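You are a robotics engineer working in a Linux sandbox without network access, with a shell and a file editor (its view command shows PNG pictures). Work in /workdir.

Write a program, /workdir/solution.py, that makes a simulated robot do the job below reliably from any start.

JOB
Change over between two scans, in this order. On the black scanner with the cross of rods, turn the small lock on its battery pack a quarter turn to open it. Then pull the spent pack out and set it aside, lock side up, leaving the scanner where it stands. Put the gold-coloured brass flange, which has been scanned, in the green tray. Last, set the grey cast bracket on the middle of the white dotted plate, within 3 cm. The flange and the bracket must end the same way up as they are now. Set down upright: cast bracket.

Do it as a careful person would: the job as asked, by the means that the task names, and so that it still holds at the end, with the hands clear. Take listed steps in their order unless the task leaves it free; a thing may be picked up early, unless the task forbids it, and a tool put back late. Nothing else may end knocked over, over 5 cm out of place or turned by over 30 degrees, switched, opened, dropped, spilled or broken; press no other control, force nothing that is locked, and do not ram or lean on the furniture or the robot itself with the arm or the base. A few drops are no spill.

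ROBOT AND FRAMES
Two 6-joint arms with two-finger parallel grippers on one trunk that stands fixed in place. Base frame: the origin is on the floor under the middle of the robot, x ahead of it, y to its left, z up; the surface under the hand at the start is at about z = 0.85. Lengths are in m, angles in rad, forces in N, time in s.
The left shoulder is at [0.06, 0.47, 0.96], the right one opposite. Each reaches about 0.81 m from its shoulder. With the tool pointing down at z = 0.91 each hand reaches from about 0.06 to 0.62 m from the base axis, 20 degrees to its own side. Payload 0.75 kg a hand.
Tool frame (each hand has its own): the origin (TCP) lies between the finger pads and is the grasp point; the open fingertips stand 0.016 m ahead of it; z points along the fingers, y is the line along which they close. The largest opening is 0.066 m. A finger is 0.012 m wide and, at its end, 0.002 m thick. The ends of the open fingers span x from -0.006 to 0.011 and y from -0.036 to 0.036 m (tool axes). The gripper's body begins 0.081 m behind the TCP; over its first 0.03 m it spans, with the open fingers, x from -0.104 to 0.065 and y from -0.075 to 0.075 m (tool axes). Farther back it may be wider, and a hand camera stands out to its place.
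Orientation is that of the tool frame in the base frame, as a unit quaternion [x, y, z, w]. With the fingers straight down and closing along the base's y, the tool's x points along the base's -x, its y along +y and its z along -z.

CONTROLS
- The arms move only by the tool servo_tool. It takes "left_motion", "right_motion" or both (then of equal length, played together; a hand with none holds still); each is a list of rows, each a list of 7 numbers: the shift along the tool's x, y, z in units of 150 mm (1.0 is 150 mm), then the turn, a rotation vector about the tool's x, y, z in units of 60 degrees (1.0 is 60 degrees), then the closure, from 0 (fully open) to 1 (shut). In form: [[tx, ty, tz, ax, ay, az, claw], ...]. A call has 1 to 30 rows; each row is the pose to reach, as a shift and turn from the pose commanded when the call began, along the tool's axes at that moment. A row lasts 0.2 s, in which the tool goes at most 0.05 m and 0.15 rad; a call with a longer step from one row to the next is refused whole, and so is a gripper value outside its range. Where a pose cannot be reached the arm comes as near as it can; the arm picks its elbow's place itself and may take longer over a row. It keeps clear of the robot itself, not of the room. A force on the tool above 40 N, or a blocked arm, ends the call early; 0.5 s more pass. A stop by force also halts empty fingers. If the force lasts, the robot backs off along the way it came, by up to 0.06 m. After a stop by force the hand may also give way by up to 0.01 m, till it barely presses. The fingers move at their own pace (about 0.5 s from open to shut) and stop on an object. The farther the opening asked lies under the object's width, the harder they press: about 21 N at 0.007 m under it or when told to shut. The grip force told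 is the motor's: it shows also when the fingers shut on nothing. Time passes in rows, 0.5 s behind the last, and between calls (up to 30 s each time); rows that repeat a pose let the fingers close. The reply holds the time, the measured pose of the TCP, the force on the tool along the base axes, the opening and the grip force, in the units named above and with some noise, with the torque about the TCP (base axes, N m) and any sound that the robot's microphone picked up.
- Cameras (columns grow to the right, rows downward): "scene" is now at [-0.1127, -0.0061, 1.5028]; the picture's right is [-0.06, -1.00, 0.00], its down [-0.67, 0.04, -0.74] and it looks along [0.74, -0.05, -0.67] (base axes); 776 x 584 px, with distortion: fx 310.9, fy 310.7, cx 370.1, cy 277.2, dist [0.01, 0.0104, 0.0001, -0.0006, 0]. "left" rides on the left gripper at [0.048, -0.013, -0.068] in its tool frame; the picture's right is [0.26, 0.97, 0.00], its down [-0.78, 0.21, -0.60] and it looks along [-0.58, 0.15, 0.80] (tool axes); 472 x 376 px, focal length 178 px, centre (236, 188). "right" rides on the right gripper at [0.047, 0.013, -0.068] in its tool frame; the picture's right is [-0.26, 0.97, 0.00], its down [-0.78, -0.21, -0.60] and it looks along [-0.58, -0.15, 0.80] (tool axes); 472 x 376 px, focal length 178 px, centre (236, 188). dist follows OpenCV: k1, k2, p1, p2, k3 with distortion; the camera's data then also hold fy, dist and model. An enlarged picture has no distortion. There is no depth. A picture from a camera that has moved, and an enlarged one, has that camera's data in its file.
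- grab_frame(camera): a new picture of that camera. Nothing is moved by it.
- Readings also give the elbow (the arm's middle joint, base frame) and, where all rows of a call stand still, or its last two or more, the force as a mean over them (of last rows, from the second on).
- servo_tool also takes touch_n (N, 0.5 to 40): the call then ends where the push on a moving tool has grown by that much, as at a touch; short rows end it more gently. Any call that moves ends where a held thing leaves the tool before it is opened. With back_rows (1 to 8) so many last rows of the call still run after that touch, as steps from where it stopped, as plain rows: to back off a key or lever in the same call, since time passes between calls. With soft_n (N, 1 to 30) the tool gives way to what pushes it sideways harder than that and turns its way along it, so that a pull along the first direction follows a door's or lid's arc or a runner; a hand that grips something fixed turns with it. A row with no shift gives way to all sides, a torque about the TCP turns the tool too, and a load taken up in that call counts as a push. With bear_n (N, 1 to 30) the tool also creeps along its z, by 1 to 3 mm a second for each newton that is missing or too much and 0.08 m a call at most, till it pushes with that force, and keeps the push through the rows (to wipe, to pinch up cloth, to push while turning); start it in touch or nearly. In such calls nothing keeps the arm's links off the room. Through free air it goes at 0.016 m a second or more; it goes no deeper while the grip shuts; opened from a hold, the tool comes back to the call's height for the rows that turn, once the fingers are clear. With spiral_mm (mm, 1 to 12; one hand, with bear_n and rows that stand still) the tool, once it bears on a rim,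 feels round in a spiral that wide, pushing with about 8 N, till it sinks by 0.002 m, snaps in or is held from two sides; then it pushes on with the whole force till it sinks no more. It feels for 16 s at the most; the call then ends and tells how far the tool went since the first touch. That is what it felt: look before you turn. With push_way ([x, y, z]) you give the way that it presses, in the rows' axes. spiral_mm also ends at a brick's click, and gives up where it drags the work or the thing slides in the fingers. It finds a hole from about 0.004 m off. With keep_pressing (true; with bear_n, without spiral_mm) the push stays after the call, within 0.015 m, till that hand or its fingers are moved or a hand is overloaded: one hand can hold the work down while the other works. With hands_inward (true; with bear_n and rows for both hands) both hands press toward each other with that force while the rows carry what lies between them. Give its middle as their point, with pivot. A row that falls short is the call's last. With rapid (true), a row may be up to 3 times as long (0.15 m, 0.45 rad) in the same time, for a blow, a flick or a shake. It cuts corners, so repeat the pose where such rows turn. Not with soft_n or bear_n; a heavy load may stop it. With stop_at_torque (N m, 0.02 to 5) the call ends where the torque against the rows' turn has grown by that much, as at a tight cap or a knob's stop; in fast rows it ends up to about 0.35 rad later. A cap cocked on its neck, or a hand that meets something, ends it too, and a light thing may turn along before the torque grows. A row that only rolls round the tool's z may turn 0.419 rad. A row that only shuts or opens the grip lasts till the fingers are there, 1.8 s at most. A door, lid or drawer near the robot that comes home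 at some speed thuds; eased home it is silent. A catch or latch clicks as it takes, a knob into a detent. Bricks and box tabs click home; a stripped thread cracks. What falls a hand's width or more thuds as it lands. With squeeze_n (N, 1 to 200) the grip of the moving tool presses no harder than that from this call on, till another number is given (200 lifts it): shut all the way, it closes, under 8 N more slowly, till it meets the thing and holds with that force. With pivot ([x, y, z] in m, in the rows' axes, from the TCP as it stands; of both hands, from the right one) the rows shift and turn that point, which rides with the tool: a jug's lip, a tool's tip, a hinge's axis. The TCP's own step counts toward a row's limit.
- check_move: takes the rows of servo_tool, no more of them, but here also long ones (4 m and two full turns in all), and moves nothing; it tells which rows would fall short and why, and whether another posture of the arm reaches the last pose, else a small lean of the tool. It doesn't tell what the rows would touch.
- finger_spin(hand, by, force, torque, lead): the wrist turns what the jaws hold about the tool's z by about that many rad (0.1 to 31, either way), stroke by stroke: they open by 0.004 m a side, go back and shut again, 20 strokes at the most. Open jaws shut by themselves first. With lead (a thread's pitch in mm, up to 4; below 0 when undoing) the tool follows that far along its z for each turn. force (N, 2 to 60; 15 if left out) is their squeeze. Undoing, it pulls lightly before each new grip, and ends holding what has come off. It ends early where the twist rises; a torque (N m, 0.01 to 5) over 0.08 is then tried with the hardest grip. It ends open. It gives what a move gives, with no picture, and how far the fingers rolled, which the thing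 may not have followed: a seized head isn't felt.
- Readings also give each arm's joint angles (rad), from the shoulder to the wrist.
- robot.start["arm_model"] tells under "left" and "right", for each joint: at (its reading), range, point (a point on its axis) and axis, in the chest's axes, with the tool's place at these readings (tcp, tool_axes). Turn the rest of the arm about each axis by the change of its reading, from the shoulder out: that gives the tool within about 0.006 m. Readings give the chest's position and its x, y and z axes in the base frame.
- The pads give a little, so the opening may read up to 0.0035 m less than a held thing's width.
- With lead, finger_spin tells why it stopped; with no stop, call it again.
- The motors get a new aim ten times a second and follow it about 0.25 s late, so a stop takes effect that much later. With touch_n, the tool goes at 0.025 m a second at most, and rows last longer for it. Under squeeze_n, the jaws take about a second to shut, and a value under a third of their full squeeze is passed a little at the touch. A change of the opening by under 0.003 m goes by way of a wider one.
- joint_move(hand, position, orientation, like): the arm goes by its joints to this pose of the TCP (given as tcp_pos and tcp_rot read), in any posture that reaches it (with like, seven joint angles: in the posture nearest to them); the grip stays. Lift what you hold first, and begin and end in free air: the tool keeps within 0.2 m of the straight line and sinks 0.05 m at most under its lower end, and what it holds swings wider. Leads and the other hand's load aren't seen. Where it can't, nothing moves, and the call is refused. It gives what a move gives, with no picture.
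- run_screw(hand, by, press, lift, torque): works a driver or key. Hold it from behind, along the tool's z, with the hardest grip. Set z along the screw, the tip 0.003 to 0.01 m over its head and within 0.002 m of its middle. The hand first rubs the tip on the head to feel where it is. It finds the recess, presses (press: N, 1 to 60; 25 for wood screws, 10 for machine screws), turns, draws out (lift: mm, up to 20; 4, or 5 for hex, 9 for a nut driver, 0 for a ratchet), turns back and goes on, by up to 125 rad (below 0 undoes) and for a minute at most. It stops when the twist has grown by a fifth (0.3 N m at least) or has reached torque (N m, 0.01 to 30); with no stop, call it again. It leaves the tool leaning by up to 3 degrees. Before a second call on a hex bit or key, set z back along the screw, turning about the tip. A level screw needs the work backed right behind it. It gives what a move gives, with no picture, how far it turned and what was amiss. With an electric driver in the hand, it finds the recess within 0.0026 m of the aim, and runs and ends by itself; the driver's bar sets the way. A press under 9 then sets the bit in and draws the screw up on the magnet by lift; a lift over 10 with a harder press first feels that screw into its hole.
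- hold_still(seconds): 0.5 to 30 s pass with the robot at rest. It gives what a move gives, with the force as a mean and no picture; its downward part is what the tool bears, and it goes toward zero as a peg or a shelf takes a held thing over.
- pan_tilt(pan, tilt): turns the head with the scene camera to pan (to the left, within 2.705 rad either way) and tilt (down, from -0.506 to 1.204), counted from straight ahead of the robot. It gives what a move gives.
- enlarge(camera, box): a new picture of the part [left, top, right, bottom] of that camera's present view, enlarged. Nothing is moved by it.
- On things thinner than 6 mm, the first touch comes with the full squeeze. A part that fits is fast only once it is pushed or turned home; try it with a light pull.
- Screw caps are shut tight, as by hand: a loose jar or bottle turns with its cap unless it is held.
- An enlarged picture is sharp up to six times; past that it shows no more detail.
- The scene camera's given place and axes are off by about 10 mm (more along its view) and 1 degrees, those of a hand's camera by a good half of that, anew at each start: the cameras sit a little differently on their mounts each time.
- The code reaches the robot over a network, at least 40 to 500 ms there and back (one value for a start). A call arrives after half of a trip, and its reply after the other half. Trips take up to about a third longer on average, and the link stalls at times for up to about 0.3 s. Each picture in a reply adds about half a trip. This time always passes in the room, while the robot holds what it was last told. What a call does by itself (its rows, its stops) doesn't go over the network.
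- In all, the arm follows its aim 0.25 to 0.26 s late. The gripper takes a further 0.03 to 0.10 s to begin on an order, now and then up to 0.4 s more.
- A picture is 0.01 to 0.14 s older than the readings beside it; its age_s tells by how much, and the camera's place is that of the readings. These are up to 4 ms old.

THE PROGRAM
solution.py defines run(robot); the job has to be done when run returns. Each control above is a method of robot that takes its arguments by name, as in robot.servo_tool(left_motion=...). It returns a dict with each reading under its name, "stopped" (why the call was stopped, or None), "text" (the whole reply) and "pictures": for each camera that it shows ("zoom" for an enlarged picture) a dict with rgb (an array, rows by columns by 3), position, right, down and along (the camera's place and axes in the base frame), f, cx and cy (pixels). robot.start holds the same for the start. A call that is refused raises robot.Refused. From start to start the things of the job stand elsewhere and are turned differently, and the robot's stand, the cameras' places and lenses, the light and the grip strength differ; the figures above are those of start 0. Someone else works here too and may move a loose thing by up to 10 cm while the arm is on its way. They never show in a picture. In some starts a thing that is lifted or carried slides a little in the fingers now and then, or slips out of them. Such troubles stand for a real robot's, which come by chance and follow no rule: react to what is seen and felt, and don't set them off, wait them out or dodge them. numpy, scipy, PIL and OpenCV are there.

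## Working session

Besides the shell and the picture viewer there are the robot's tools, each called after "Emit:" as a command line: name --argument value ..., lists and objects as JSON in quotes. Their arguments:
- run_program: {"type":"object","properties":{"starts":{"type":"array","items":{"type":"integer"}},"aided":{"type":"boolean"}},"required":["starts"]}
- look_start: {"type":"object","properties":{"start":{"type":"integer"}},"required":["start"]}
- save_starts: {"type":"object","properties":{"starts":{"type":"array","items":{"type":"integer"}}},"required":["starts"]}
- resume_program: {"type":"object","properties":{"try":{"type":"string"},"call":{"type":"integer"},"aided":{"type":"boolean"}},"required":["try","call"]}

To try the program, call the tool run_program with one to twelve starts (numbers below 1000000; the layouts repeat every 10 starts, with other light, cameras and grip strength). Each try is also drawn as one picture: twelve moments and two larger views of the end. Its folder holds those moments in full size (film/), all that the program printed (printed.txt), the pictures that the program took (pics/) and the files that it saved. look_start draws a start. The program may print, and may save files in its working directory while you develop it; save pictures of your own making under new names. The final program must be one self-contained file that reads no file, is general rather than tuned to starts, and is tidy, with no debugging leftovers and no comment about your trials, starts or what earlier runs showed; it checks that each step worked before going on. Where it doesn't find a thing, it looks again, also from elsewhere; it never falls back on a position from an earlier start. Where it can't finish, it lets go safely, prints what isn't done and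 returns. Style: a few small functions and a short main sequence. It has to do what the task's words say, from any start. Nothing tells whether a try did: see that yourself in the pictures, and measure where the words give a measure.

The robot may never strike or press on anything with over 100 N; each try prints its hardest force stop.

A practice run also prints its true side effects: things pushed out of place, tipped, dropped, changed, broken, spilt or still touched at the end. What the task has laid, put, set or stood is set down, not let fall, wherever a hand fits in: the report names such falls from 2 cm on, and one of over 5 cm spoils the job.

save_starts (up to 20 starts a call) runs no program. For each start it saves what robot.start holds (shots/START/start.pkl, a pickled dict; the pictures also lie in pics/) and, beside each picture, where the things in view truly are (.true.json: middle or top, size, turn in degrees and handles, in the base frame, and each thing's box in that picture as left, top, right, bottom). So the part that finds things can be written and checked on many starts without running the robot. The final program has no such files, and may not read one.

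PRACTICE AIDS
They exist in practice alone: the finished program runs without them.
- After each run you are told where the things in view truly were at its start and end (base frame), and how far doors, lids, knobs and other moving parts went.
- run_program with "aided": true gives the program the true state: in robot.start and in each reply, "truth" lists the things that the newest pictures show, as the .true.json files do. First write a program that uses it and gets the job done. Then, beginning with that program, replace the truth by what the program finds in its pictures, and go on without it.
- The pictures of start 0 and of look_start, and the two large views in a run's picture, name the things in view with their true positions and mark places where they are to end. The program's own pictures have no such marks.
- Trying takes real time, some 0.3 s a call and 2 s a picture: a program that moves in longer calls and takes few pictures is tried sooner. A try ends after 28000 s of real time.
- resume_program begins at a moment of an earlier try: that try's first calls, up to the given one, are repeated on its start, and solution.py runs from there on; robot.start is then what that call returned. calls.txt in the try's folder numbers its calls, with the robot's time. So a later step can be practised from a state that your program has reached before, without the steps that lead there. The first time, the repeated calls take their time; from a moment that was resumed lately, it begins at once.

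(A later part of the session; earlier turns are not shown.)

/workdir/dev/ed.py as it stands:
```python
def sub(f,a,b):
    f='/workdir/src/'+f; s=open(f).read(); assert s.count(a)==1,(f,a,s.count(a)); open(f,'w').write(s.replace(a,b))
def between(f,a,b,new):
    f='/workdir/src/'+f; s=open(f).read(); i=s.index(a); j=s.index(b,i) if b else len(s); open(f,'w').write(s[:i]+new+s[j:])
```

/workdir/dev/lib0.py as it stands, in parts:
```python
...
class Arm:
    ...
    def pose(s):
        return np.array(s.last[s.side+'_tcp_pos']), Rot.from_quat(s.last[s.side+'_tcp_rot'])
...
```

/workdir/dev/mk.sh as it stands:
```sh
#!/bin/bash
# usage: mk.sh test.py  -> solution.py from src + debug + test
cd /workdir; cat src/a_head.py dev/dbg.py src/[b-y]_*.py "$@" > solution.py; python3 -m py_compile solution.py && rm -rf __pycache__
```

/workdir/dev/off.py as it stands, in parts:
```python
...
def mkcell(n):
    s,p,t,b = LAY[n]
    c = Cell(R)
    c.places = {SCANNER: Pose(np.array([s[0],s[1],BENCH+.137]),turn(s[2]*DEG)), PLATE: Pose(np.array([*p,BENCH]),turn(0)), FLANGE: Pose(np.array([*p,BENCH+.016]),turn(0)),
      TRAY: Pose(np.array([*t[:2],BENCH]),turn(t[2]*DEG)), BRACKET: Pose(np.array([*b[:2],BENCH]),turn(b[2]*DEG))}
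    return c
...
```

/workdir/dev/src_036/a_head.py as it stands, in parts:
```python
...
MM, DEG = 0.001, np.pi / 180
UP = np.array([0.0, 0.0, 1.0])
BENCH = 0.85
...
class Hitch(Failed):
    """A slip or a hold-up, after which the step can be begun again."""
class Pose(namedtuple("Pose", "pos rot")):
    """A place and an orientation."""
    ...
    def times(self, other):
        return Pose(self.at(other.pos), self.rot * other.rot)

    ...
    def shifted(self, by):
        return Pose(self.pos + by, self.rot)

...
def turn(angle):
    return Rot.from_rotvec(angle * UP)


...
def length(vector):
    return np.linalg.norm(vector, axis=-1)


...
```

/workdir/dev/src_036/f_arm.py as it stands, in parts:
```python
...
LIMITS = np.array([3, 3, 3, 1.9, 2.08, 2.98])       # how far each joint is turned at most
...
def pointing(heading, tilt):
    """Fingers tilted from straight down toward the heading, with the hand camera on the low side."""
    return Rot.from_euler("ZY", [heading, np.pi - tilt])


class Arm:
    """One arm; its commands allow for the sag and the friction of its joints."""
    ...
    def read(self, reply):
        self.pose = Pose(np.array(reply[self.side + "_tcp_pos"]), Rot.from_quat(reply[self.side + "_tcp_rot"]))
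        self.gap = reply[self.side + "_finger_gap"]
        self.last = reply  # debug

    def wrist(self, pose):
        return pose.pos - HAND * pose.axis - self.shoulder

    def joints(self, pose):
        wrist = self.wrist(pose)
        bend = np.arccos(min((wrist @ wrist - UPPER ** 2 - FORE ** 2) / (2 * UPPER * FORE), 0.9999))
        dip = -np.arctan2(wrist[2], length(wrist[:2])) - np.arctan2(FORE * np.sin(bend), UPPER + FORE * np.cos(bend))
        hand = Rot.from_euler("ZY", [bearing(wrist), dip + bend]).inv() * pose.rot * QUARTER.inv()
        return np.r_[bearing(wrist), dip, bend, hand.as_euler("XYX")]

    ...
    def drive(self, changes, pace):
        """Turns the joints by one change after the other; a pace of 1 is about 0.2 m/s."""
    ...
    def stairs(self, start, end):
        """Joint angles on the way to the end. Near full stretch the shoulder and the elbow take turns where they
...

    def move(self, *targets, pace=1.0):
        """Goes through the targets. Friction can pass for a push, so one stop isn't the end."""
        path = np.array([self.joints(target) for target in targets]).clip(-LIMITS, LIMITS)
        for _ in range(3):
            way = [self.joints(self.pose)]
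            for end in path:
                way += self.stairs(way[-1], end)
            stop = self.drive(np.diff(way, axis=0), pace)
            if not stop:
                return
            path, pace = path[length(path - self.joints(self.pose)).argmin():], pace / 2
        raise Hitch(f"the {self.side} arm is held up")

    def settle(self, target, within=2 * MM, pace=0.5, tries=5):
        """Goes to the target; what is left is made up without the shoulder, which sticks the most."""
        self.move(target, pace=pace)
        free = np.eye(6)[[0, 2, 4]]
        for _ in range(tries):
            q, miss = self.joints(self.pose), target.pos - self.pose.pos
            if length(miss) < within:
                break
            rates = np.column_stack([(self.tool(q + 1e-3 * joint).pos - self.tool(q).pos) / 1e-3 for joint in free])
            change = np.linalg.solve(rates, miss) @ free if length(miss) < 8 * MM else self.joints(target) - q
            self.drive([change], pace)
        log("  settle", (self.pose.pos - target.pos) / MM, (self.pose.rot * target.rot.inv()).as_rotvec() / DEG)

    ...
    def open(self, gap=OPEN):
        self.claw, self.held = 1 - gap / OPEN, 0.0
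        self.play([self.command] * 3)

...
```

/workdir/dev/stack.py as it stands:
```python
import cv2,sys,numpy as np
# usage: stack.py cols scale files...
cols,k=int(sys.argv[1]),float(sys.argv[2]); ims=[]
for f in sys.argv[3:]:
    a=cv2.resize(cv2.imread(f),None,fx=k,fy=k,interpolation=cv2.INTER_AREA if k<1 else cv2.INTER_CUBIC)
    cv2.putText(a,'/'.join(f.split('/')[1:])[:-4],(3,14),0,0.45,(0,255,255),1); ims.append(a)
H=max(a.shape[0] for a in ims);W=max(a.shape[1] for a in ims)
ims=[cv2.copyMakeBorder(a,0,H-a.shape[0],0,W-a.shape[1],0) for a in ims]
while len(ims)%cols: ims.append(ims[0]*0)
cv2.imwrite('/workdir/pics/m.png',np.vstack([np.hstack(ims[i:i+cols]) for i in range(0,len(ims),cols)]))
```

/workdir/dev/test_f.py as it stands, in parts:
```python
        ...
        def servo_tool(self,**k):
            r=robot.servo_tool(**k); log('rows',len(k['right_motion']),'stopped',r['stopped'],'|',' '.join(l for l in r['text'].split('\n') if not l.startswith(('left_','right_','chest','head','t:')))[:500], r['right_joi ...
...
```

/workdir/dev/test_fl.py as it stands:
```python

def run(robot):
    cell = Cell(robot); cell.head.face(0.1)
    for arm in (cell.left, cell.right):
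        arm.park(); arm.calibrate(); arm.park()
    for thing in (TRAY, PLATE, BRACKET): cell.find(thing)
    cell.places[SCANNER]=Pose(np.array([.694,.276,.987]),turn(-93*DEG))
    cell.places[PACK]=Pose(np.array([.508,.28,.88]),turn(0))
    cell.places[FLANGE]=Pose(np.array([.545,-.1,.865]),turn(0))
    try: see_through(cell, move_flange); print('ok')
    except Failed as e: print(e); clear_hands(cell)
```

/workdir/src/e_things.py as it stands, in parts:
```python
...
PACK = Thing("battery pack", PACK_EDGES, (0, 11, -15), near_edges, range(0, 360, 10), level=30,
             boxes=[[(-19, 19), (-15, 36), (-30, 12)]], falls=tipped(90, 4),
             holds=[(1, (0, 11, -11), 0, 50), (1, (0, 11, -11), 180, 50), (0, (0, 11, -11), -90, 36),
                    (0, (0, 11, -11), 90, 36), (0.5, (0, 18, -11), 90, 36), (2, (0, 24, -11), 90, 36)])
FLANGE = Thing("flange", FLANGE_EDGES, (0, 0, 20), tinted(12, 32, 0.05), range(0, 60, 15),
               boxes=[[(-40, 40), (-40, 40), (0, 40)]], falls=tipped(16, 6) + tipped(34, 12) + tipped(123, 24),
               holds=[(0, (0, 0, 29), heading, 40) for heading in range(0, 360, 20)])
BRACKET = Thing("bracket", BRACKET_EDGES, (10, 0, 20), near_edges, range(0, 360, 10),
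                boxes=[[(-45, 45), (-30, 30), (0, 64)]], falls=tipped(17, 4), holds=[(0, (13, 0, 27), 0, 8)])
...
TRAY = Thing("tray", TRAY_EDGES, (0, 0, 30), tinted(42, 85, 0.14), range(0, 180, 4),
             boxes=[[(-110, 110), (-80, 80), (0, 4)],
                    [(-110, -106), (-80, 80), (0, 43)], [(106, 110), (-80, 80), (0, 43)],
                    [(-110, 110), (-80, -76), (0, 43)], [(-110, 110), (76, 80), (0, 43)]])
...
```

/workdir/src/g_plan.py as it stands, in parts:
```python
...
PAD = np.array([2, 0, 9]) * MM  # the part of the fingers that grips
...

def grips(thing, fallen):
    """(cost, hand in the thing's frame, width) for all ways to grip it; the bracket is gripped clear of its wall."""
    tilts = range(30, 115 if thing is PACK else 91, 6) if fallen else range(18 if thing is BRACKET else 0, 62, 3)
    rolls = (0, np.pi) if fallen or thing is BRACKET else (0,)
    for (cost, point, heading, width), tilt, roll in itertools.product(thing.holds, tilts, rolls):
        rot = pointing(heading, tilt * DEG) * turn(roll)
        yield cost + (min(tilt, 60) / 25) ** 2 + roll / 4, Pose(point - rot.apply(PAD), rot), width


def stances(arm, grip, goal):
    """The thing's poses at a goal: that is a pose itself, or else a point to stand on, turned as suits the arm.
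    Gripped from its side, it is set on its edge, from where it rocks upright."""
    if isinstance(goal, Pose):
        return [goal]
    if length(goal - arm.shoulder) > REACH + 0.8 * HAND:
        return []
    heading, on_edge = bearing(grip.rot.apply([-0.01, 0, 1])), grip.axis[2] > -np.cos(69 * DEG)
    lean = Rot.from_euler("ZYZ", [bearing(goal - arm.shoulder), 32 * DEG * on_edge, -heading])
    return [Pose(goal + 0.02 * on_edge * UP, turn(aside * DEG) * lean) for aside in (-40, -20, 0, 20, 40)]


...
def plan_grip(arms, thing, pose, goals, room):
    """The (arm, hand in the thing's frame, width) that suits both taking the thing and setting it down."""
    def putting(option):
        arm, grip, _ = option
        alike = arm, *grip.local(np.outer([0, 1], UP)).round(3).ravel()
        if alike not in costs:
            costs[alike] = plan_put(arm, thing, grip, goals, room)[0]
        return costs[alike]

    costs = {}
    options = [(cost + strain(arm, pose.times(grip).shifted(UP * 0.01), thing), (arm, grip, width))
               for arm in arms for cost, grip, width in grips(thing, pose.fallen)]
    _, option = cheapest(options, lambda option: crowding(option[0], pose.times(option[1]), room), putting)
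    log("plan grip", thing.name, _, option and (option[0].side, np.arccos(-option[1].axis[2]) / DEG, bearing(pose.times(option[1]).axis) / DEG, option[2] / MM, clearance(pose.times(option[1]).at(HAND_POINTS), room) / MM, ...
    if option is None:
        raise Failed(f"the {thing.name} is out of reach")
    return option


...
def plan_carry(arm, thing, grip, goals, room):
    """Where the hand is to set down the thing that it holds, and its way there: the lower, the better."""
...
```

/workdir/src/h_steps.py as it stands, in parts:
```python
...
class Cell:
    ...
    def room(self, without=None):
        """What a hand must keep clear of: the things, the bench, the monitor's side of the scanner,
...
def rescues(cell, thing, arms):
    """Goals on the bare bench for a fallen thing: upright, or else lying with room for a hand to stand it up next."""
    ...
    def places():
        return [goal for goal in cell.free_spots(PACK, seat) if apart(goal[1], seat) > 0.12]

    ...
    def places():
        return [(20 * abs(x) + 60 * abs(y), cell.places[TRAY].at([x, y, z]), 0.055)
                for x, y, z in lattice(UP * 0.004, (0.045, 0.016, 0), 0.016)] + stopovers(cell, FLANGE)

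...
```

```bash
cd /workdir && grep -v -e '-> d' -e settle -e lowered runs/037_start120/log.txt | cut -c1-170
```

```text
fingers left 0.8
mount left [ 0.4 -2.8 12.4] [-0.7 -0.1  0. ]
fingers right 0.79
mount right [ 0.5  1.2 12.2] [-0.2  0.2 -0. ]
  head tray 0.61 [376.1 140.3 855.5] 171.12 tilt 0.63
  head plate 0.77 [539.6 -87.1 859.3] -0.02 tilt 0.71
  head bracket 0.69 [ 382.3 -218.9  850.8] 173.56 tilt 0.56
  head tray 0.6 [376.3 140.4 855.3] 171.1 tilt 0.67
  head flange 0.24 [540.7 -96.5 869. ] 4.94 tilt 5.02
  head flange 0.66 [529.1 119.4 891.8] -56.16 tilt 121.57
  head flange 0.66 [529.2 119.5 891.7] -94.04 tilt 121.55
  head flange 0.29 [520.2  84.5 887.8] 24.25 tilt 122.12
plan grip flange 19.44 ['left', 84.0, 13.29, 40.0, -0.7, 510.25]
  head flange 0.23 [530.4 118.6 891.6] -56.75 tilt 122.37
  hand flange 0.72 [520.3 103.  885. ] -49.61 lean [-46.6  20.3   0. ] off [ -8.7 -16.4  -6.7]
plan grip flange 20.91 ['left', 84.0, 14.2, 40.0, -1.2, 525.46]
STOP stopped in row 2 (left hand): the force on the tool passed its limit at 40 N (the readings [-1.2, -2.0, 1.9] 65.8 [494.6  70.6 923.5] 1.03
STOP [] [-13.0, 4.8, 35.2] 63.8 [495.2  71.2 921.7] 1.03
  hand flange 0.29 [512.9 105.8 885.8] -59.45 lean [-42.   27.7   0. ] off [-7.4  2.8  0.8]
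STOP stopped in row 2 (left hand): the force on the tool passed its limit at 47 N (the readings [-9.1, 1.3, 34.8] 63.2 [495.7  71.6 921.2] 1.03
  head flange 0.26 [519.6 103.9 885.4] -50.37 tilt 118.65
  head flange 0.66 [557.8  63.6 897.3] 139.43 tilt 123.89
  head flange 0.69 [557.4  63.6 897.7] 100.02 tilt 123.94
  head flange 0.68 [557.7  63.7 897.5] 118.26 tilt 123.97
plan grip flange 14.42 ['left', 84.0, -15.79, 40.0, 8.69, 510.06]
  head flange 0.51 [557.2  63.9 897.6] 100.86 tilt 124.44
  head flange 0.29 [500.8  82.9 898.7] 33.48 tilt 10.46
  head flange 0.27 [499.7  82.7 899.1] 0.7 tilt 10.67
  hand flange 0.55 [554.8  51.9 897. ] 106.13 lean [-3.3 47.2  0. ] off [ -2.4 -12.   -0.6]
  head mount [-0.2  0.8 -0. ]
plan grip flange 17.65 ['left', 84.0, -9.95, 40.0, 5.58, 525.54]
  hand flange 0.52 [554.6  51.7 893.1] 105.6 lean [-2.1 47.5  0. ] off [-0.2 -0.2 -3.9]
   gripped t 387.7 pos [528.1  51.6 886.3] F [-6.0, 7.4, 5.2] gap 38.4 32.9
   lifted t 389.7 pos [525.7  54.1 887.3] F [-0.9, 1.2, -12.2] gap 38.4 33.2
carry flange 5.47 [560.  70. 870.] rise 70.0 clear 14.89
STOP stopped in row 6 (left hand): the force on the tool passed its limit at 40 N (the readings [1.3, -2.3, -0.7] 38.4 [522.6  56.1 912.2] 0.9
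STOP stopped in row 8 (left hand): the force on the tool passed its limit at 40 N (the readings [1.1, -0.7, -1.1] 38.4 [522.8  53.6 918.2] 0.88
STOP stopped in row 11 (left hand): the force on the tool passed its limit at 40 N (the reading [-0.2, 0.7, -3.0] 38.4 [522.7  54.  922.1] 0.88
SLIPPED or held up the left arm is held up
   opened t 409.6 pos [526.6  49.5 895.6] F [-0.5, 1.2, -7.0] gap 66.0 0.1
  head tray 0.18 [379.5 140.4 850.2] 169.82 tilt 0.24
  head tray 0.6 [393.2 123.1 853.8] 173.74 tilt 0.8
  head tray 0.6 [393.1 123.1 854. ] -6.13 tilt 0.45
  head tray 0.34 [332.9 158.5 849.2] 88.95 tilt 1.46
  head flange 0.32 [558.8  52.9 891.4] 109.34 tilt 129.63
  head flange 0.29 [545.5  81.1 856.8] 30.38 tilt 7.29
  head flange 0.3 [548.   80.7 855.4] 2.41 tilt 8.08
  head flange 0.7 [559.2  67.8 895.4] 150.05 tilt 123.51
  head flange 0.7 [559.   67.7 895.6] -137.51 tilt 123.48
  head flange 0.7 [559.2  67.7 895.5] 124.97 tilt 123.52
plan grip flange 19.02 ['left', 72.0, -3.99, 40.0, -1.87, 503.48]
  head flange 0.24 [556.5  66.4 896.9] 124.07 tilt 119.23
  hand flange 0.73 [553.1  66.3 888.2] 127.98 lean [-16.   46.6   0. ] off [-6.1 -1.4 -7.3]
plan grip flange 19.3 ['left', 72.0, -0.7, 40.0, -1.77, 513.52]
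  hand flange 0.29 [555.9  65.3 885.8] 118.75 lean [-6.6 47.9  0. ] off [ 2.9 -1.  -2.5]
  head flange 0.23 [551.   66.5 885.9] 124.21 tilt 116.5
  head flange 0.7 [562.4  43.1 895. ] 154.98 tilt 122.99
plan grip flange 16.87 ['left', 84.0, -22.86, 40.0, 6.16, 520.89]
  head flange 0.55 [562.8  43.3 894.4] 156.2 tilt 123.5
  hand flange 0.6 [561.2  45.8 896.2] 163.48 lean [ 2.2 47.5 -0. ] off [-1.5  2.6  1.8]
  head mount [-0.2  0.8 -0. ]
plan grip flange 16.95 ['left', 84.0, -14.69, 40.0, 7.14, 527.14]
  hand flange 0.55 [559.7  45.9 893.7] 164.92 lean [ 2.5 47.3 -0. ] off [-1.5  0.1 -2.5]
   gripped t 506.0 pos [532.9  48.5 884.3] F [-10.0, 11.1, 2.5] gap 38.4 33.3
   lifted t 508.0 pos [530.5  51.2 885.1] F [1.6, 0.2, -13.5] gap 38.4 32.8
carry flange 6.25 [560.  50. 870.] rise 70.0 clear 13.73
STOP stopped in row 6 (left hand): the force on the tool passed its limit at 40 N (the readings [1.8, -2.6, -0.7] 38.4 [528.7  51.2 916.8] 0.89
STOP stopped in row 8 (left hand): the force on the tool passed its limit at 40 N (the readings [1.1, -0.6, -2.0] 38.4 [526.7  50.5 917.1] 0.88
STOP stopped in row 13 (left hand): the force on the tool passed its limit at 40 N (the reading [-1.3, 0.7, -2.9] 38.4 [527.4  49.5 921.3] 0.87
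SLIPPED or held up the left arm is held up
   opened t 530.8 pos [531.2  44.9 893.3] F [9.2, -10.0, -5.1] gap 66.0 0.0
  head tray 0.44 [400.2 127.  853.2] -5.27 tilt 1.62
  head tray 0.6 [400.2 128.  853.6] 173.24 tilt 0.51
  head flange 0.36 [558.9  41.5 894.5] 167.48 tilt 128.59
  head flange 0.26 [566.5  37.7 848.7] 35.21 tilt 15.8
  head flange 0.74 [564.6  36.8 895.4] 113.3 tilt 122.92
plan grip flange 17.41 ['left', 84.0, -38.13, 40.0, 5.19, 510.87]
  head flange 0.64 [563.2  37.  896.6] 113.78 tilt 122.99
  hand flange 0.62 [566.3  41.6 898.3] 117.9 lean [ 4.9 47.6 -0. ] off [3.1 4.6 1.7]
  head mount [ 0.   0.6 -0. ]
plan grip flange 19.42 ['left', 84.0, -34.59, 40.0, 2.12, 507.92]
  hand flange 0.59 [563.9  40.8 895.9] 120.21 lean [ 5.7 47.5 -0. ] off [-2.4 -0.8 -2.4]
   gripped t 584.6 pos [536.8  45.6 887.2] F [-6.2, 7.0, 4.1] gap 39.6 33.3
   lifted t 586.6 pos [534.1  48.2 887.8] F [0.9, -1.5, -13.8] gap 39.6 33.1
carry flange 6.55 [580.  90. 870.] rise 70.0 clear 14.1
STOP stopped in row 6 (left hand): the force on the tool passed its limit at 40 N (the readings [4.1, -4.2, -0.3] 39.6 [532.3  50.6 909. ] 1.01
STOP stopped in row 8 (left hand): the force on the tool passed its limit at 40 N (the readings [4.3, -5.7, 0.1] 39.6 [532.   50.4 911.2] 1.0
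STOP stopped in row 12 (left hand): the force on the tool passed its limit at 40 N (the reading [2.5, -4.1, -1.0] 39.6 [533.8  49.1 916.6] 0.99
SLIPPED or held up the left arm is held up
   opened t 607.3 pos [537.9  46.5 891.8] F [0.4, -3.9, -7.9] gap 66.0 0.1
  head tray 0.6 [402.1 130.4 856. ] 173.31 tilt 0.65
  head flange 0.21 [563.1  42.8 897.1] 118.71 tilt 122.28
  head flange 0.31 [566.8  91.6 857.5] 47.45 tilt 5.09
  head flange 0.28 [568.7  91.7 857.2] -0.83 tilt 5.48
  head flange 0.7 [575.6  76.4 898.2] 159.85 tilt 123.51
plan grip flange 18.52 ['left', 72.0, -10.64, 40.0, -1.38, 491.3]
  head flange 0.3 [573.6  77.3 899. ] 161.02 tilt 124.92
  hand flange 0.75 [566.4  71.2 889.6] 163.54 lean [-13.1  47.5   0. ] off [-9.2 -5.2 -8.6]
plan grip flange 18.52 ['left', 72.0, -6.16, 40.0, -1.36, 504.01]
  hand flange 0.59 [567.3  71.3 887. ] 161.72 lean [-11.   48.2   0. ] off [ 0.8  0.1 -2.6]
STOP stopped in row 3 (left hand): the force on the tool passed its limit at 40 N (the readings [5.2, -4.3, 1.4] 66.0 [531.   59.1 918.2] 1.19
STOP stopped in row 6 (left hand): the force on the tool passed its limit at 40 N (the readings [-4.3, 6.0, 0.6] 66.0 [531.6  59.  917.5] 1.19
STOP stopped in row 6 (left hand): the force on the tool passed its limit at 40 N (the readings [-4.1, 5.1, 1.2] 66.0 [532.   59.  917.5] 1.19
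STOP stopped in row 6 (left hand): the force on the tool passed its limit at 40 N (the readings [-4.0, 4.7, 0.5] 66.0 [532.7  58.7 917. ] 1.19
STOP stopped in row 6 (left hand): the force on the tool passed its limit at 40 N (the readings [-3.1, 6.1, -0.2] 66.0 [533.   59.9 916.6] 1.18
STOP stopped in row 7 (left hand): the force on the tool passed its limit at 40 N (the readings [-3.8, 5.6, -0.9] 66.0 [535.   58.6 917.7] 1.18
STOP stopped in row 9 (left hand): the force on the tool passed its limit at 40 N (the readings [-4.5, 6.7, 0.7] 66.0 [536.4  58.  918.6] 1.18
STOP stopped in row 12 (left hand): the force on the tool passed its limit at 40 N (the reading [-3.8, 5.9, 0.8] 66.0 [537.1  57.6 919.1] 1.18
SLIPPED or held up the left arm is held up
  head tray 0.45 [403.6 132.  856.1] 173.73 tilt 0.84
  head tray 0.6 [419.2 130.6 855.7] 173.78 tilt 0.65
  head flange 0.24 [568.8  73.  885.8] 157.75 tilt 120.2
  head flange 0.73 [588.2  75.9 900. ] 85.57 tilt 122.95
plan grip flange 14.22 ['left', 84.0, -45.57, 40.0, 7.46, 509.95]
  head flange 0.65 [586.7  75.8 901.5] 85.92 tilt 123.07
  hand flange 0.62 [592.8  82.3 896.5] 94.29 lean [16.8 44.6 -0. ] off [ 6.1  6.5 -4.9]
  head mount [ 0.   0.4 -0. ]
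plan grip flange 14.86 ['left', 84.0, -36.12, 40.0, 6.15, 506.5]
  hand flange 0.57 [589.5  80.5 896.1] 94.65 lean [16.9 44.1 -0. ] off [-3.3 -1.8 -0.4]
   gripped t 714.5 pos [563.2  91.7 887.7] F [-8.0, 7.2, 3.7] gap 39.2 32.8
   lifted t 716.6 pos [560.5  94.2 888.2] F [2.5, -1.1, -10.6] gap 39.2 33.0
carry flange 4.55 [468.8 126.8 874. ] rise 70.0 clear 20.72
STOP stopped in row 25 (left hand): the force on the tool passed its limit at 40 N (the reading [-24.3, 15.3, -11.9] 38.4 [507.9 114.5 967.7] 0.64
STOP stopped in row 16 (left hand): the force on the tool passed its limit at 40 N (the reading [-4.4, 3.6, -2.5] 38.4 [507.3 112.4 978.4] 0.64
  carried [ 0.5 -0.9  0.4]
  head tray 0.56 [418.1 134.9 855.3] 174.09 tilt 0.39
   opened t 770.5 pos [473.5 120.9 895.4] F [-0.4, 2.2, 3.1] gap 66.0 0.1
  hand flange 0.32 [474.1 124.  854.3] 125.12 lean [-22.   -1.6   0. ] off [  5.2  -2.8 -19.7]
  head flange 0.26 [470.5 126.3 868.1] 144.14 tilt 30.32
  head flange 0.8 [472.4 111.  865.3] 51.35 tilt 0.78
  head tray 0.6 [418.2 134.6 855.2] 174.0 tilt 0.33
```

View /workdir/runs/037_start120/film.png

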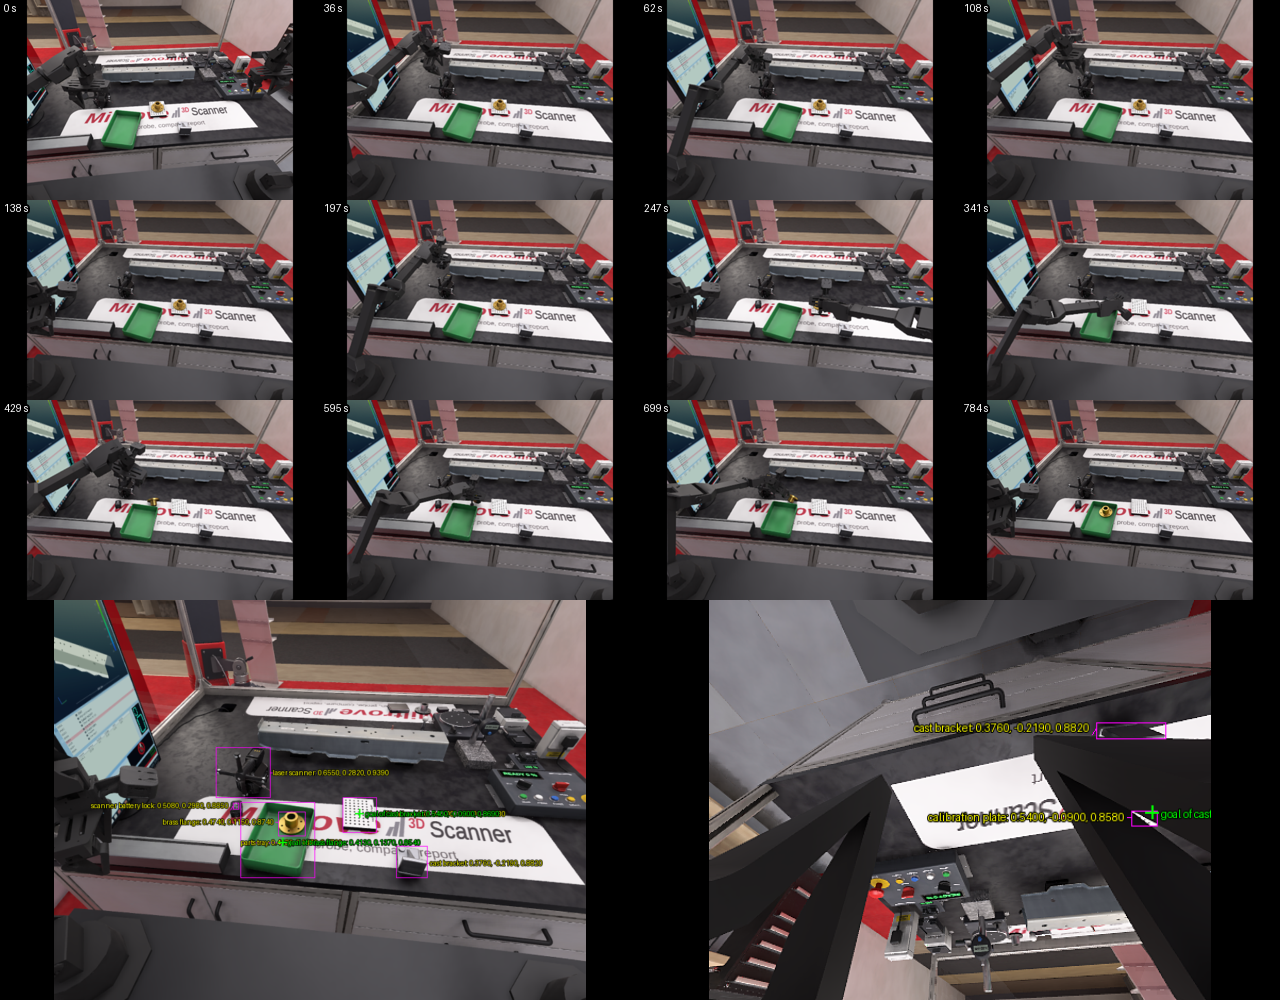

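```bash
cd /workdir && for d in runs/03[1256]_*; do awk -v d=${d#runs/} '/^=====/{s=$2" "$3" "$4} /^carry|gripped|opened/{c=$1} /^STOP/{n=split($0,a,"] "); l=$0; sub(/the force on the tool passed its limit at/,"F",l); sub(/\(the reading[s ]*/,"",l); print d, s, c, substr(l,6,130)}' $d/log.txt; done | cut -c1-190 | grep -v -e start100 -e start117
```

```text
031_start87 setting the pack opened True [-5.0, 3.7, 3.6] 65.9 [590.  181.6 877.6] 1.48
032_start90 setting the pack carry stopped in row 3 (left hand): the held thing left the tool; the commanded pose is now the  [-3.6, 2.5, -3.0] 0.0 [ 511.2  266.6 10
035_start116 setting the bracket carry stopped in row 16 (right hand): the held thing left the tool; the commanded pose is now th [-13.3, -2.8, -3.1] 0.0 [ 494.5 -205.7 
036_start120 putting the flange carry stopped in row 15 (right hand): the held thing left the tool; the commanded pose is now th [-3.0, -6.7, -1.6] 0.0 [485.3 -13.  966
036_start127 opening the lock  stopped in row 15 (left hand): the held thing left the tool; the commanded pose is now the [-8.8, 3.0, -3.0] 0.0 [ 699.3  224.9 10
036_start127 opening the lock  stopped in row 14 (left hand): the held thing left the tool; the commanded pose is now the [15.4, -7.3, 5.4] 0.0 [ 700.9  222.5 10
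```

```bash
cd /workdir && ls runs/037_start120/*.jpg | grep hand | head -8; python3 dev/stack.py 2 0.7 $(ls runs/037_start120/*.jpg | grep hand | head -6)
```

```text
runs/037_start120/d10_hand_flange.jpg
runs/037_start120/d11_hand_flange.jpg
runs/037_start120/d19_hand_flange.jpg
runs/037_start120/d20_hand_flange.jpg
runs/037_start120/d32_hand_flange.jpg
runs/037_start120/d33_hand_flange.jpg
runs/037_start120/d37_hand_flange.jpg
runs/037_start120/d38_hand_flange.jpg
```

View /workdir/pics/m.png

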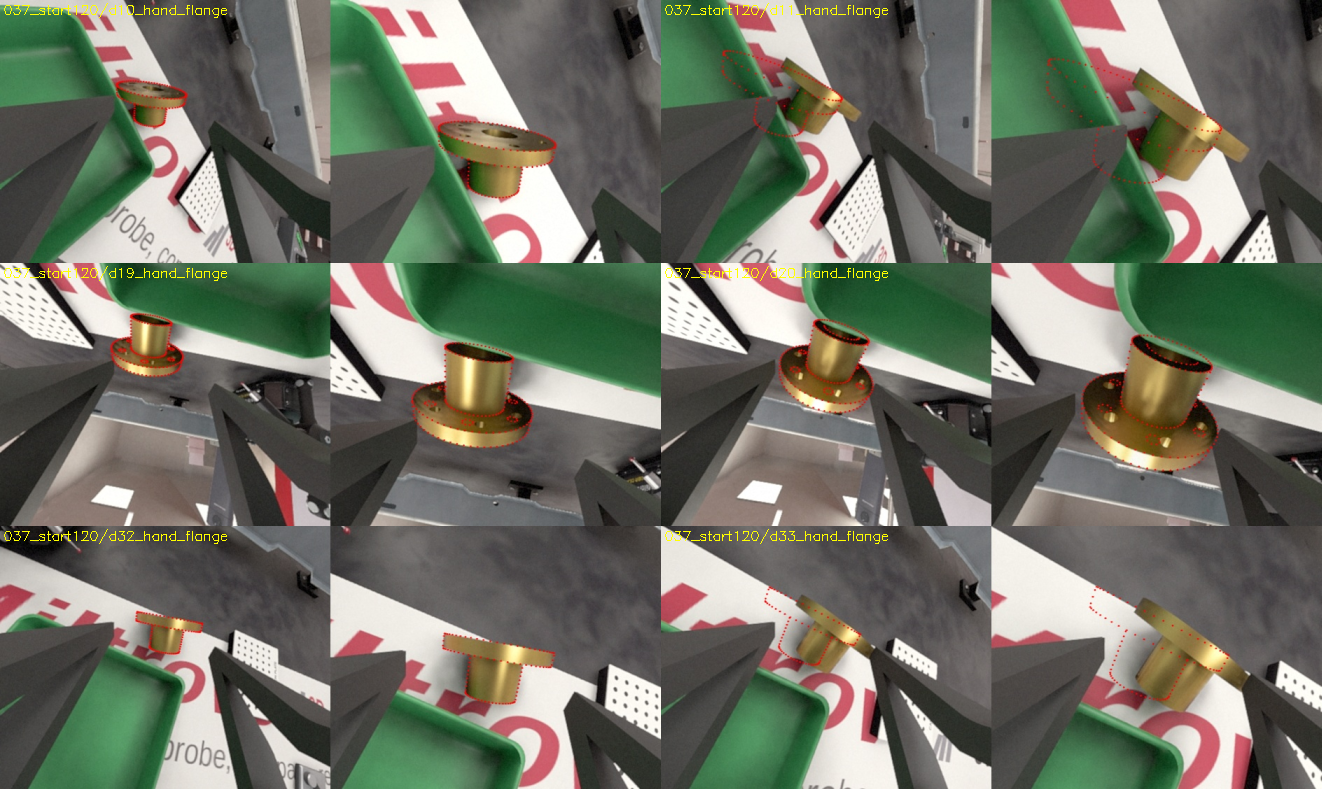

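```bash
cd /workdir && grep -n -A12 "gripped t 387" runs/037_start120/log.txt | cut -c1-160; grep -E " (38[5-9]|39[0-9]|40[0-9])\.[0-9] s" runs/037_start120/calls.txt | cut -c1-200; cat > /tmp/o.py <<'EOF'
exec(open('dev/off.py').read())
np.set_printoptions(precision=2, suppress=True, linewidth=200)
c=mkcell(0); c.places[TRAY]=Pose(np.array([.376,.14,BENCH]),turn(171*DEG)); c.places[PACK]=Pose(np.array([.508,.28,BENCH+.03]),turn(0))
rot=turn(176*DEG)*Rot.from_euler('y',123*DEG)
c.places[FLANGE]=pose=Pose(np.array([.5546,.0517,.893]),rot)
arms=[c.right,c.left]
g=list(rescues(c,FLANGE,arms)); room=c.room(FLANGE)
arm,grip,w=plan_grip(arms,FLANGE,pose,g,room)
arm.pose=pose.times(grip).shifted(UP*0.002)
print(arm.pose.pos/MM,arm.joints(arm.pose))
put,way=plan_carry(arm,FLANGE,grip,g,room)
for p in way+[put]: print(p.pos/MM,arm.joints(p),length(arm.wrist(p)))
EOF
python3 /tmp/o.py
```

```text
57:   gripped t 387.7 pos [528.1  51.6 886.3] F [-6.0, 7.4, 5.2] gap 38.4 32.9
58-   lifted t 389.7 pos [525.7  54.1 887.3] F [-0.9, 1.2, -12.2] gap 38.4 33.2
59-carry flange 5.47 [560.  70. 870.] rise 70.0 clear 14.89
60-STOP stopped in row 6 (left hand): the force on the tool passed its limit at 40 N (the readings [1.3, -2.3, -0.7] 38.4 [522.6  56.1 912.2] 0.9
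61-STOP stopped in row 8 (left hand): the force on the tool passed its limit at 40 N (the readings [1.1, -0.7, -1.1] 38.4 [522.8  53.6 918.2] 0.88
62-STOP stopped in row 11 (left hand): the force on the tool passed its limit at 40 N (the reading [-0.2, 0.7, -3.0] 38.4 [522.7  54.  922.1] 0.88
63-SLIPPED or held up the left arm is held up
64-  lowered [ 0.8 -2.3 -6.2] [2.3, -3.1, 1.1]
65-  lowered [ -0.2   0.9 -16.6] [-0.4, 0.6, 0.5]
66-  lowered [  0.3   0.2 -29.3] [-3.8, 5.0, 0.2]
67-  lowered [  0.9  -1.  -33.3] [2.2, -4.6, 6.2]
68-  lowered [  1.7  -1.9 -35.2] [-9.2, 11.3, 6.6]
69-   opened t 409.6 pos [526.6  49.5 895.6] F [-0.5, 1.2, -7.0] gap 66.0 0.1
194 386.1 s servo_tool
195 387.7 s servo_tool
196 389.7 s servo_tool
197 392.5 s servo_tool
198 394.8 s servo_tool
199 397.7 s servo_tool
200 400.1 s servo_tool
201 401.7 s servo_tool
202 403.3 s servo_tool
203 404.8 s servo_tool
204 406.4 s servo_tool
205 408.0 s servo_tool
206 409.6 s servo_tool
plan grip flange 14.9 ['left', 90.0, -37.8, 40.0, 6.8, 505.2]
[524.28  56.91 885.21] [-0.74 -0.74  1.17  0.11  0.49  2.49]
carry flange 4.8 [600.  90. 870.] rise 30.0 clear 21.2
[524.28  56.91 931.06] [-0.74 -0.8   1.11  0.09  0.6   2.51] 0.515034326287155
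[533.64  60.33 931.06] [-0.74 -0.72  0.92  0.12  0.83  2.18] 0.5424849239216659
[543.    63.75 931.06] [-0.72 -0.64  0.75  0.08  1.01  1.9 ] 0.5642596663614058
[552.35  67.17 931.06] [-0.69 -0.58  0.62  0.01  1.11  1.62] 0.576842586931099
[561.71  70.59 931.06] [-0.66 -0.57  0.6  -0.06  1.11  1.34] 0.5787559982784822
[571.07  74.02 931.06] [-0.63 -0.6   0.69 -0.11  0.99  1.05] 0.5705393389381429
[580.42  77.44 931.06] [-0.62 -0.66  0.83 -0.12  0.8   0.75] 0.5547975208498158
[589.78  80.86 931.06] [-0.63 -0.7   0.97 -0.02  0.57  0.35] 0.5362477399139807
[599.13  84.28 931.06] [-0.67 -0.72  1.07  0.4   0.39 -0.35] 0.521482600150989
[608.49  87.7  931.06] [-0.72 -0.69  1.09  1.1   0.43 -1.32] 0.5179110643785536
[608.49  87.7  901.06] [-0.72 -0.64  1.11  1.25  0.41 -1.47] 0.5143046894335992
```

```bash
cd /workdir && cat > dev/test_lift.py <<'EOF'

def run(robot):
    np.set_printoptions(precision=2)
    arm = Arm(robot, "left"); arm.claw = 1.0
    print(arm.pose.pos/MM, arm.joints(arm.pose), robot.start["left_joint angles"])
    for k in range(9):
        step = arm.pose.rot.inv().apply(UP*0.012)/0.15
        r = robot.servo_tool(left_motion=[[*step,0,0,0,1.0]]); arm.read(r)
        print(arm.pose.pos/MM, arm.joints(arm.pose), r["left_wrist_force"], r["left_ft_torque"], r["left_elbow"], str(r["stopped"])[:200])
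    robot.grab_frame(camera="scene"); robot.enlarge(camera="scene", box=[100,200,500,500])
EOF
dev/mk.sh dev/test_lift.py
```

```text
(no output)
```

Emit:
resume_program --try "037_start120" --call 196

```text
start 120: the program ran to its end; ended at 400 s after 11 calls; force stops 3, the hardest at 47 N; side effects: flange spare tipped; flange spare is still touched; picture: runs/038_start120/film.png
truly, at the start (base frame, m): scanner battery lock middle [0.692, 0.276, 0.992], turned to 0.0 degrees (shut 0.0, open 90.0); laser scanner middle [0.652, 0.279, 0.939], turned -94.0 degrees; brass flange middle [0.54, -0.09, 0.886], turned 0.0 degrees; pass tray top [0.395, 0.114, 0.854], turned 167.0 degrees; cast bracket middle [0.376, -0.219, 0.882], turned 174.0 degrees; calibration plate middle [0.54, -0.09, 0.858], turned 0.0 degrees; parts tray middle [0.395, 0.114, 0.872], turned 167.0 degrees; scan button middle [0.622, -0.6, 0.904], slid to -0.0 (shut 0.0, open 0.003); battery pack middle [0.703, 0.275, 0.971], turned -94.0 degrees; clear button middle [0.622, -0.645, 0.904], slid to -0.0 (shut 0.0, open 0.003)
truly, at the end (base frame, m): laser scanner middle [0.655, 0.282, 0.939], turned -101.0 degrees; brass flange middle [0.529, 0.067, 0.91], turned -87.0 degrees; pass tray top [0.39, 0.132, 0.854], turned 174.0 degrees; cast bracket middle [0.376, -0.219, 0.882], turned 174.0 degrees; calibration plate middle [0.54, -0.09, 0.858], turned 0.0 degrees; parts tray middle [0.39, 0.132, 0.872], turned 174.0 degrees; battery pack middle [0.519, 0.3, 0.865], turned -76.0 degrees; pressed steel rail middle [0.871, -0.059, 0.937], turned -2.0 degrees
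truly, parts that move: scanner battery lock turns from 0 (shut) to 90 (open) degrees: 0 at the start, 0 to 90 on the way, 90 at the end; scan button slides from 0 (shut) to 3 (open) mm: -0 at the start, -0 to -0 on the way, -0 at the end; clear button slides from 0 (shut) to 3 (open) mm: -0 at the start, -0 to -0 on the way, -0 at the end; print button slides from 0 (shut) to 3 (open) mm: -0 at the start, -0 to -0 on the way, -0 at the end; mode dial turns from -55 (shut) to 55 (open) degrees: -55 at the start, -55 to -55 on the way, -55 at the end; light button slides from 0 (shut) to 3 (open) mm: -0 at the start, -0 to -0 on the way, -0 at the end
[525.6  54.  887.1] [-0.87 -0.65  1.01  0.66  0.78 -1.25] [0.869, 0.723, 0.0, 1.204, -0.663, 0.782, 1.243]
[524.3  55.3 890.5] [-0.87 -0.66  1.    0.65  0.8  -1.22] [1.7, -0.3, -16.2] [-0.21, -0.15, -0.25] [0.2162, 0.2849, 1.1469] None
[524.2  55.5 895.8] [-0.87 -0.66  0.99  0.63  0.83 -1.2 ] [4.9, -5.3, -17.2] [-0.21, -0.16, -0.24] [0.2162, 0.2849, 1.1469] None
[523.5  55.9 899.5] [-0.87 -0.66  0.97  0.61  0.85 -1.17] [9.3, -10.3, -19.5] [-0.24, -0.16, -0.25] [0.2159, 0.2859, 1.1479] None
[522.9  56.2 903.9] [-0.87 -0.66  0.95  0.6   0.88 -1.15] [13.6, -16.1, -22.3] [-0.19, -0.16, -0.23] [0.2159, 0.2859, 1.1479] None
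[521.9  57.1 907.5] [-0.87 -0.66  0.94  0.58  0.9  -1.13] [18.9, -21.6, -24.0] [-0.21, -0.22, -0.21] [0.2159, 0.2859, 1.1479] None
[520.3  58.6 908.8] [-0.87 -0.66  0.93  0.57  0.93 -1.11] [4.2, -6.1, -1.0] [0.38, 0.17, 0.17] [0.2159, 0.2859, 1.1479] stopped in row 1 (left hand): the force on the tool passed its limit at 40 N (the readings are from after the stop); the commanded pose is now the measured one
[518.   60.6 907.2] [-0.87 -0.66  0.93  0.55  0.94 -1.1 ] [-9.9, 12.5, -8.9] [-0.24, -0.2, -0.2] [0.2159, 0.2859, 1.1479] None
[517.5  60.7 912.2] [-0.87 -0.66  0.91  0.54  0.97 -1.07] [-7.3, 8.1, -11.8] [-0.19, -0.17, -0.22] [0.2159, 0.2859, 1.1479] None
[517.6  60.7 919.4] [-0.87 -0.67  0.88  0.53  1.   -1.06] [-2.8, 5.1, -13.3] [-0.22, -0.21, -0.19] [0.216, 0.286, 1.1492] None
```

```bash
cd /workdir && ls runs/038_start120/pics | tail -8; python3 dev/stack.py 2 0.9 $(ls runs/038_start120/pics/*.png | tail -2)
```

```text
247_scene.json
247_scene.png
248_zoom.json
248_zoom.png
```

View /workdir/pics/m.png

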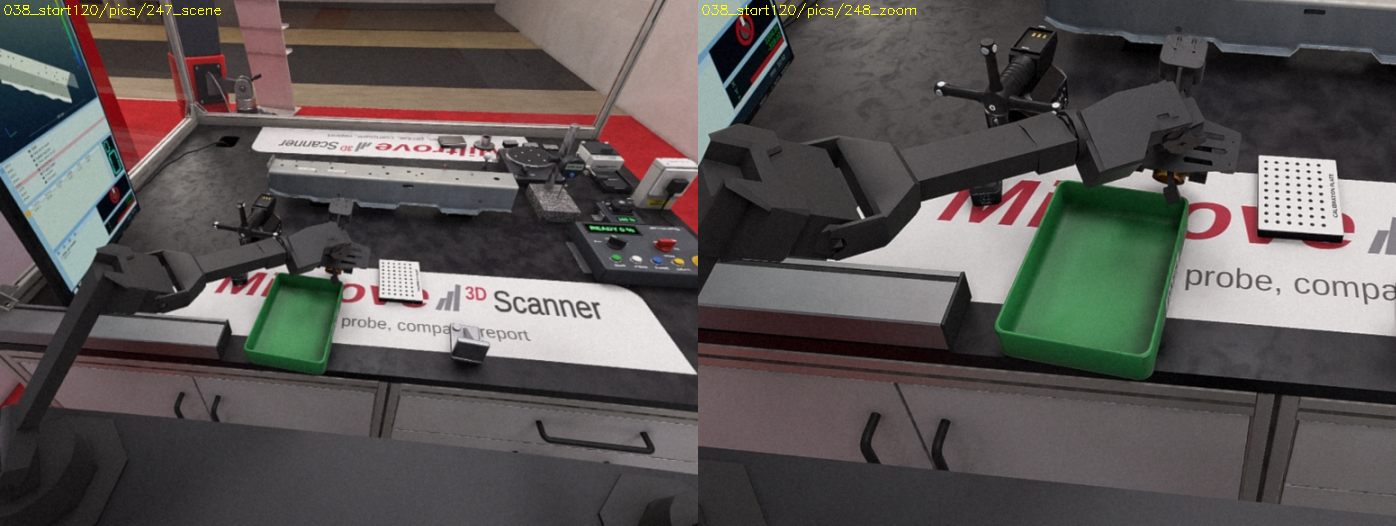

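```bash
cd /workdir && cat > /tmp/e.py <<'EOF'
exec(open('/workdir/dev/ed.py').read())
between('f_arm.py',"    def move(self","    def settle",'''    def move(self, *targets, pace=1.0):
        """Goes through the targets. Friction can pass for a push, so a stop isn't the end while the hand gets on."""
        path = np.array([self.joints(target) for target in targets]).clip(-LIMITS, LIMITS)
        for stops in range(12):
            start, way = self.pose, [self.joints(self.pose)]
            for end in path:
                way += self.stairs(way[-1], end)
            if not self.drive(np.diff(way, axis=0), pace / 2 if stops else pace):
                return
            if stops > 1 and length(self.pose.pos - start.pos) < 3 * MM:
                break
            path = path[length(path - self.joints(self.pose)).argmin():]
        raise Hitch(f"the {self.side} arm is held up")

''')
between('g_plan.py',"def grips(","def stances",'''def grips(thing, pose):
    """(cost, hand in the thing's frame, width) for all ways to grip it, best with the fingers side by side.
    The bracket is gripped clear of its wall."""
    tilts = range(30, 115 if thing is PACK else 91, 6) if pose.fallen else range(18 if thing is BRACKET else 0, 62, 3)
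    rolls = (0, np.pi) if pose.fallen or thing is BRACKET else (0,)
    for (cost, point, heading, width), tilt, roll in itertools.product(thing.holds, tilts, rolls):
        rot = pointing(heading, tilt * DEG) * turn(roll)
        skew = (pose.rot * rot).apply([0, 1, 0])[2]
        yield cost + (min(tilt, 60) / 25) ** 2 + roll / 4 + 50 * skew ** 2, Pose(point - rot.apply(PAD), rot), width


''')
sub('g_plan.py',"grips(thing, pose.fallen)]","grips(thing, pose)]")
EOF
python3 /tmp/e.py; timeout 280 python3 dev/mf.py 0 .52 .102 60; timeout 280 python3 dev/mf.py 4 .48 -.06 60; dev/mk.sh dev/test_fl.py
```

```text
-116 up ('l', 84, -1, 14, 54, 11) TRAY ('l', 27, 23, 20, 37, 14) 3s
-56 FAIL the flange is  0s
4 FAIL the flange is  1s
64 up ('l', 84, -2, 14, 54, 11) TRAY ('l', 27, 23, 20, 37, 14) 3s
124 up ('l', 90, 2, 21, 60, 9) TRAY ('l', 39, 16, 11, 42, 13) 3s
184 up ('l', 72, -1, 27, 54, 11) TRAY ('l', 27, 23, 20, 37, 14) 3s
-116 TRAY ('r', 84, 1, 15, 37, -6) 1s
-56 TRAY ('r', 78, -1, 22, 37, -6) 2s
4 FAIL the flange is  1s
64 TRAY ('l', 78, -1, 23, 37, -4) 2s
124 TRAY ('l', 78, 0, 23, 37, -4) 1s
184 TRAY ('r', 72, -1, 34, 37, -6) 3s
```

Emit:
resume_program --try "036_start120" --call 126

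```text
start 120: the program ran to its end; ended at 475 s after 75 calls; force stops 0; side effects: flange spare tipped; picture: runs/039_start120/film.png
truly, at the start (base frame, m): scanner battery lock middle [0.692, 0.276, 0.992], turned to 0.0 degrees (shut 0.0, open 90.0); laser scanner middle [0.652, 0.279, 0.939], turned -94.0 degrees; brass flange middle [0.54, -0.09, 0.886], turned 0.0 degrees; pass tray top [0.395, 0.114, 0.854], turned 167.0 degrees; cast bracket middle [0.376, -0.219, 0.882], turned 174.0 degrees; calibration plate middle [0.54, -0.09, 0.858], turned 0.0 degrees; parts tray middle [0.395, 0.114, 0.872], turned 167.0 degrees; scan button middle [0.622, -0.6, 0.904], slid to -0.0 (shut 0.0, open 0.003); battery pack middle [0.703, 0.275, 0.971], turned -94.0 degrees; clear button middle [0.622, -0.645, 0.904], slid to -0.0 (shut 0.0, open 0.003)
truly, at the end (base frame, m): scanner battery lock middle [0.508, 0.298, 0.885], turned to 90.0 degrees (shut 0.0, open 90.0); laser scanner middle [0.655, 0.282, 0.939], turned -101.0 degrees; brass flange middle [0.517, 0.101, 0.877], turned -144.0 degrees; pass tray top [0.372, 0.137, 0.854], turned 171.0 degrees; cast bracket middle [0.376, -0.219, 0.882], turned 174.0 degrees; calibration plate middle [0.54, -0.09, 0.858], turned 0.0 degrees; parts tray middle [0.372, 0.137, 0.872], turned 171.0 degrees
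truly, parts that move: scanner battery lock turns from 0 (shut) to 90 (open) degrees: 0 at the start, 0 to 90 on the way, 90 at the end; scan button slides from 0 (shut) to 3 (open) mm: -0 at the start, -0 to -0 on the way, -0 at the end; clear button slides from 0 (shut) to 3 (open) mm: -0 at the start, -0 to -0 on the way, -0 at the end; print button slides from 0 (shut) to 3 (open) mm: -0 at the start, -0 to -0 on the way, -0 at the end; mode dial turns from -55 (shut) to 55 (open) degrees: -55 at the start, -55 to -55 on the way, -55 at the end; light button slides from 0 (shut) to 3 (open) mm: -0 at the start, -0 to -0 on the way, -0 at the end
the hand camera doesn't find the flange
```

```bash
cd /workdir && grep -v -e '-> d' -e settle -e lowered runs/039_start120/log.txt | cut -c1-170 | sed -n 8,40p; python3 dev/stack.py 2 0.7 $(ls runs/039_start120/*.jpg | grep hand | head -4)
```

```text
  head plate 0.77 [539.6 -87.1 859.3] -0.0 tilt 0.71
  head bracket 0.68 [ 382.5 -219.   850.5] 173.61 tilt 0.47
  head tray 0.6 [376.2 140.3 855.4] 171.14 tilt 0.63
  head flange 0.24 [541.4 -96.5 868.4] 5.06 tilt 5.1
  head flange 0.66 [528.  119.3 892.8] -45.09 tilt 121.54
  head flange 0.66 [527.8 119.2 893. ] -73.0 tilt 121.51
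  head flange 0.39 [510.5  80.4 886.3] 69.71 tilt 119.2
plan grip flange 30.25 ['left', 84.0, 16.92, 40.0, 0.54, 521.86]
  head flange 0.2 [527.3 120.5 893.8] -73.47 tilt 122.7
  hand flange 0.73 [521.  103.7 885.4] -66.23 lean [-46.6  20.1   0. ] off [ -6.8 -15.6  -7.6]
plan grip flange 32.2 ['right', 54.0, 72.59, 40.0, -0.22, 542.43]
plan grip flange 32.2 ['right', 54.0, 72.59, 40.0, -0.22, 542.43]
  head flange 0.2 [518.4 105.7 883.6] -66.25 tilt 117.85
  hand flange 0.63 [526.3 117.4 892.9] -69.19 lean [-42.5  22.3   0. ] off [ 5.4 13.7  7.6]
plan grip flange 29.66 ['left', 84.0, 22.56, 40.0, -0.42, 538.13]
plan grip flange 29.66 ['left', 84.0, 22.56, 40.0, -0.42, 538.13]
  head flange 0.27 [527.6 119.2 893.1] -68.1 tilt 122.8
  hand flange 0.48 [519.1 107.5 884. ] -62.73 lean [-45.4  20.9   0. ] off [-7.2 -9.9 -8.9]
  head flange 0.62 [525.4 119.  895.3] -67.67 tilt 121.74
plan grip flange 30.55 ['left', 84.0, 22.12, 40.0, -1.05, 536.8]
  head flange 0.24 [525.7 119.  895.3] -67.97 tilt 121.65
  hand flange 0.71 [521.7 105.4 885.3] -60.38 lean [-46.6  19.7   0. ] off [ -3.8 -13.6 -10. ]
plan grip flange 37.91 ['right', 48.0, 76.13, 40.0, -11.37, 542.51]
plan grip flange 37.91 ['right', 48.0, 76.13, 40.0, -11.37, 542.51]
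  head flange 0.18 [518.2 105.8 885.2] -62.12 tilt 119.65
  hand flange 0.64 [528.2 117.2 895.7] -67.47 lean [-42.3  22.2   0. ] off [ 6.5 11.8 10.4]
plan grip flange 29.85 ['left', 90.0, 20.41, 40.0, 0.27, 539.99]
```

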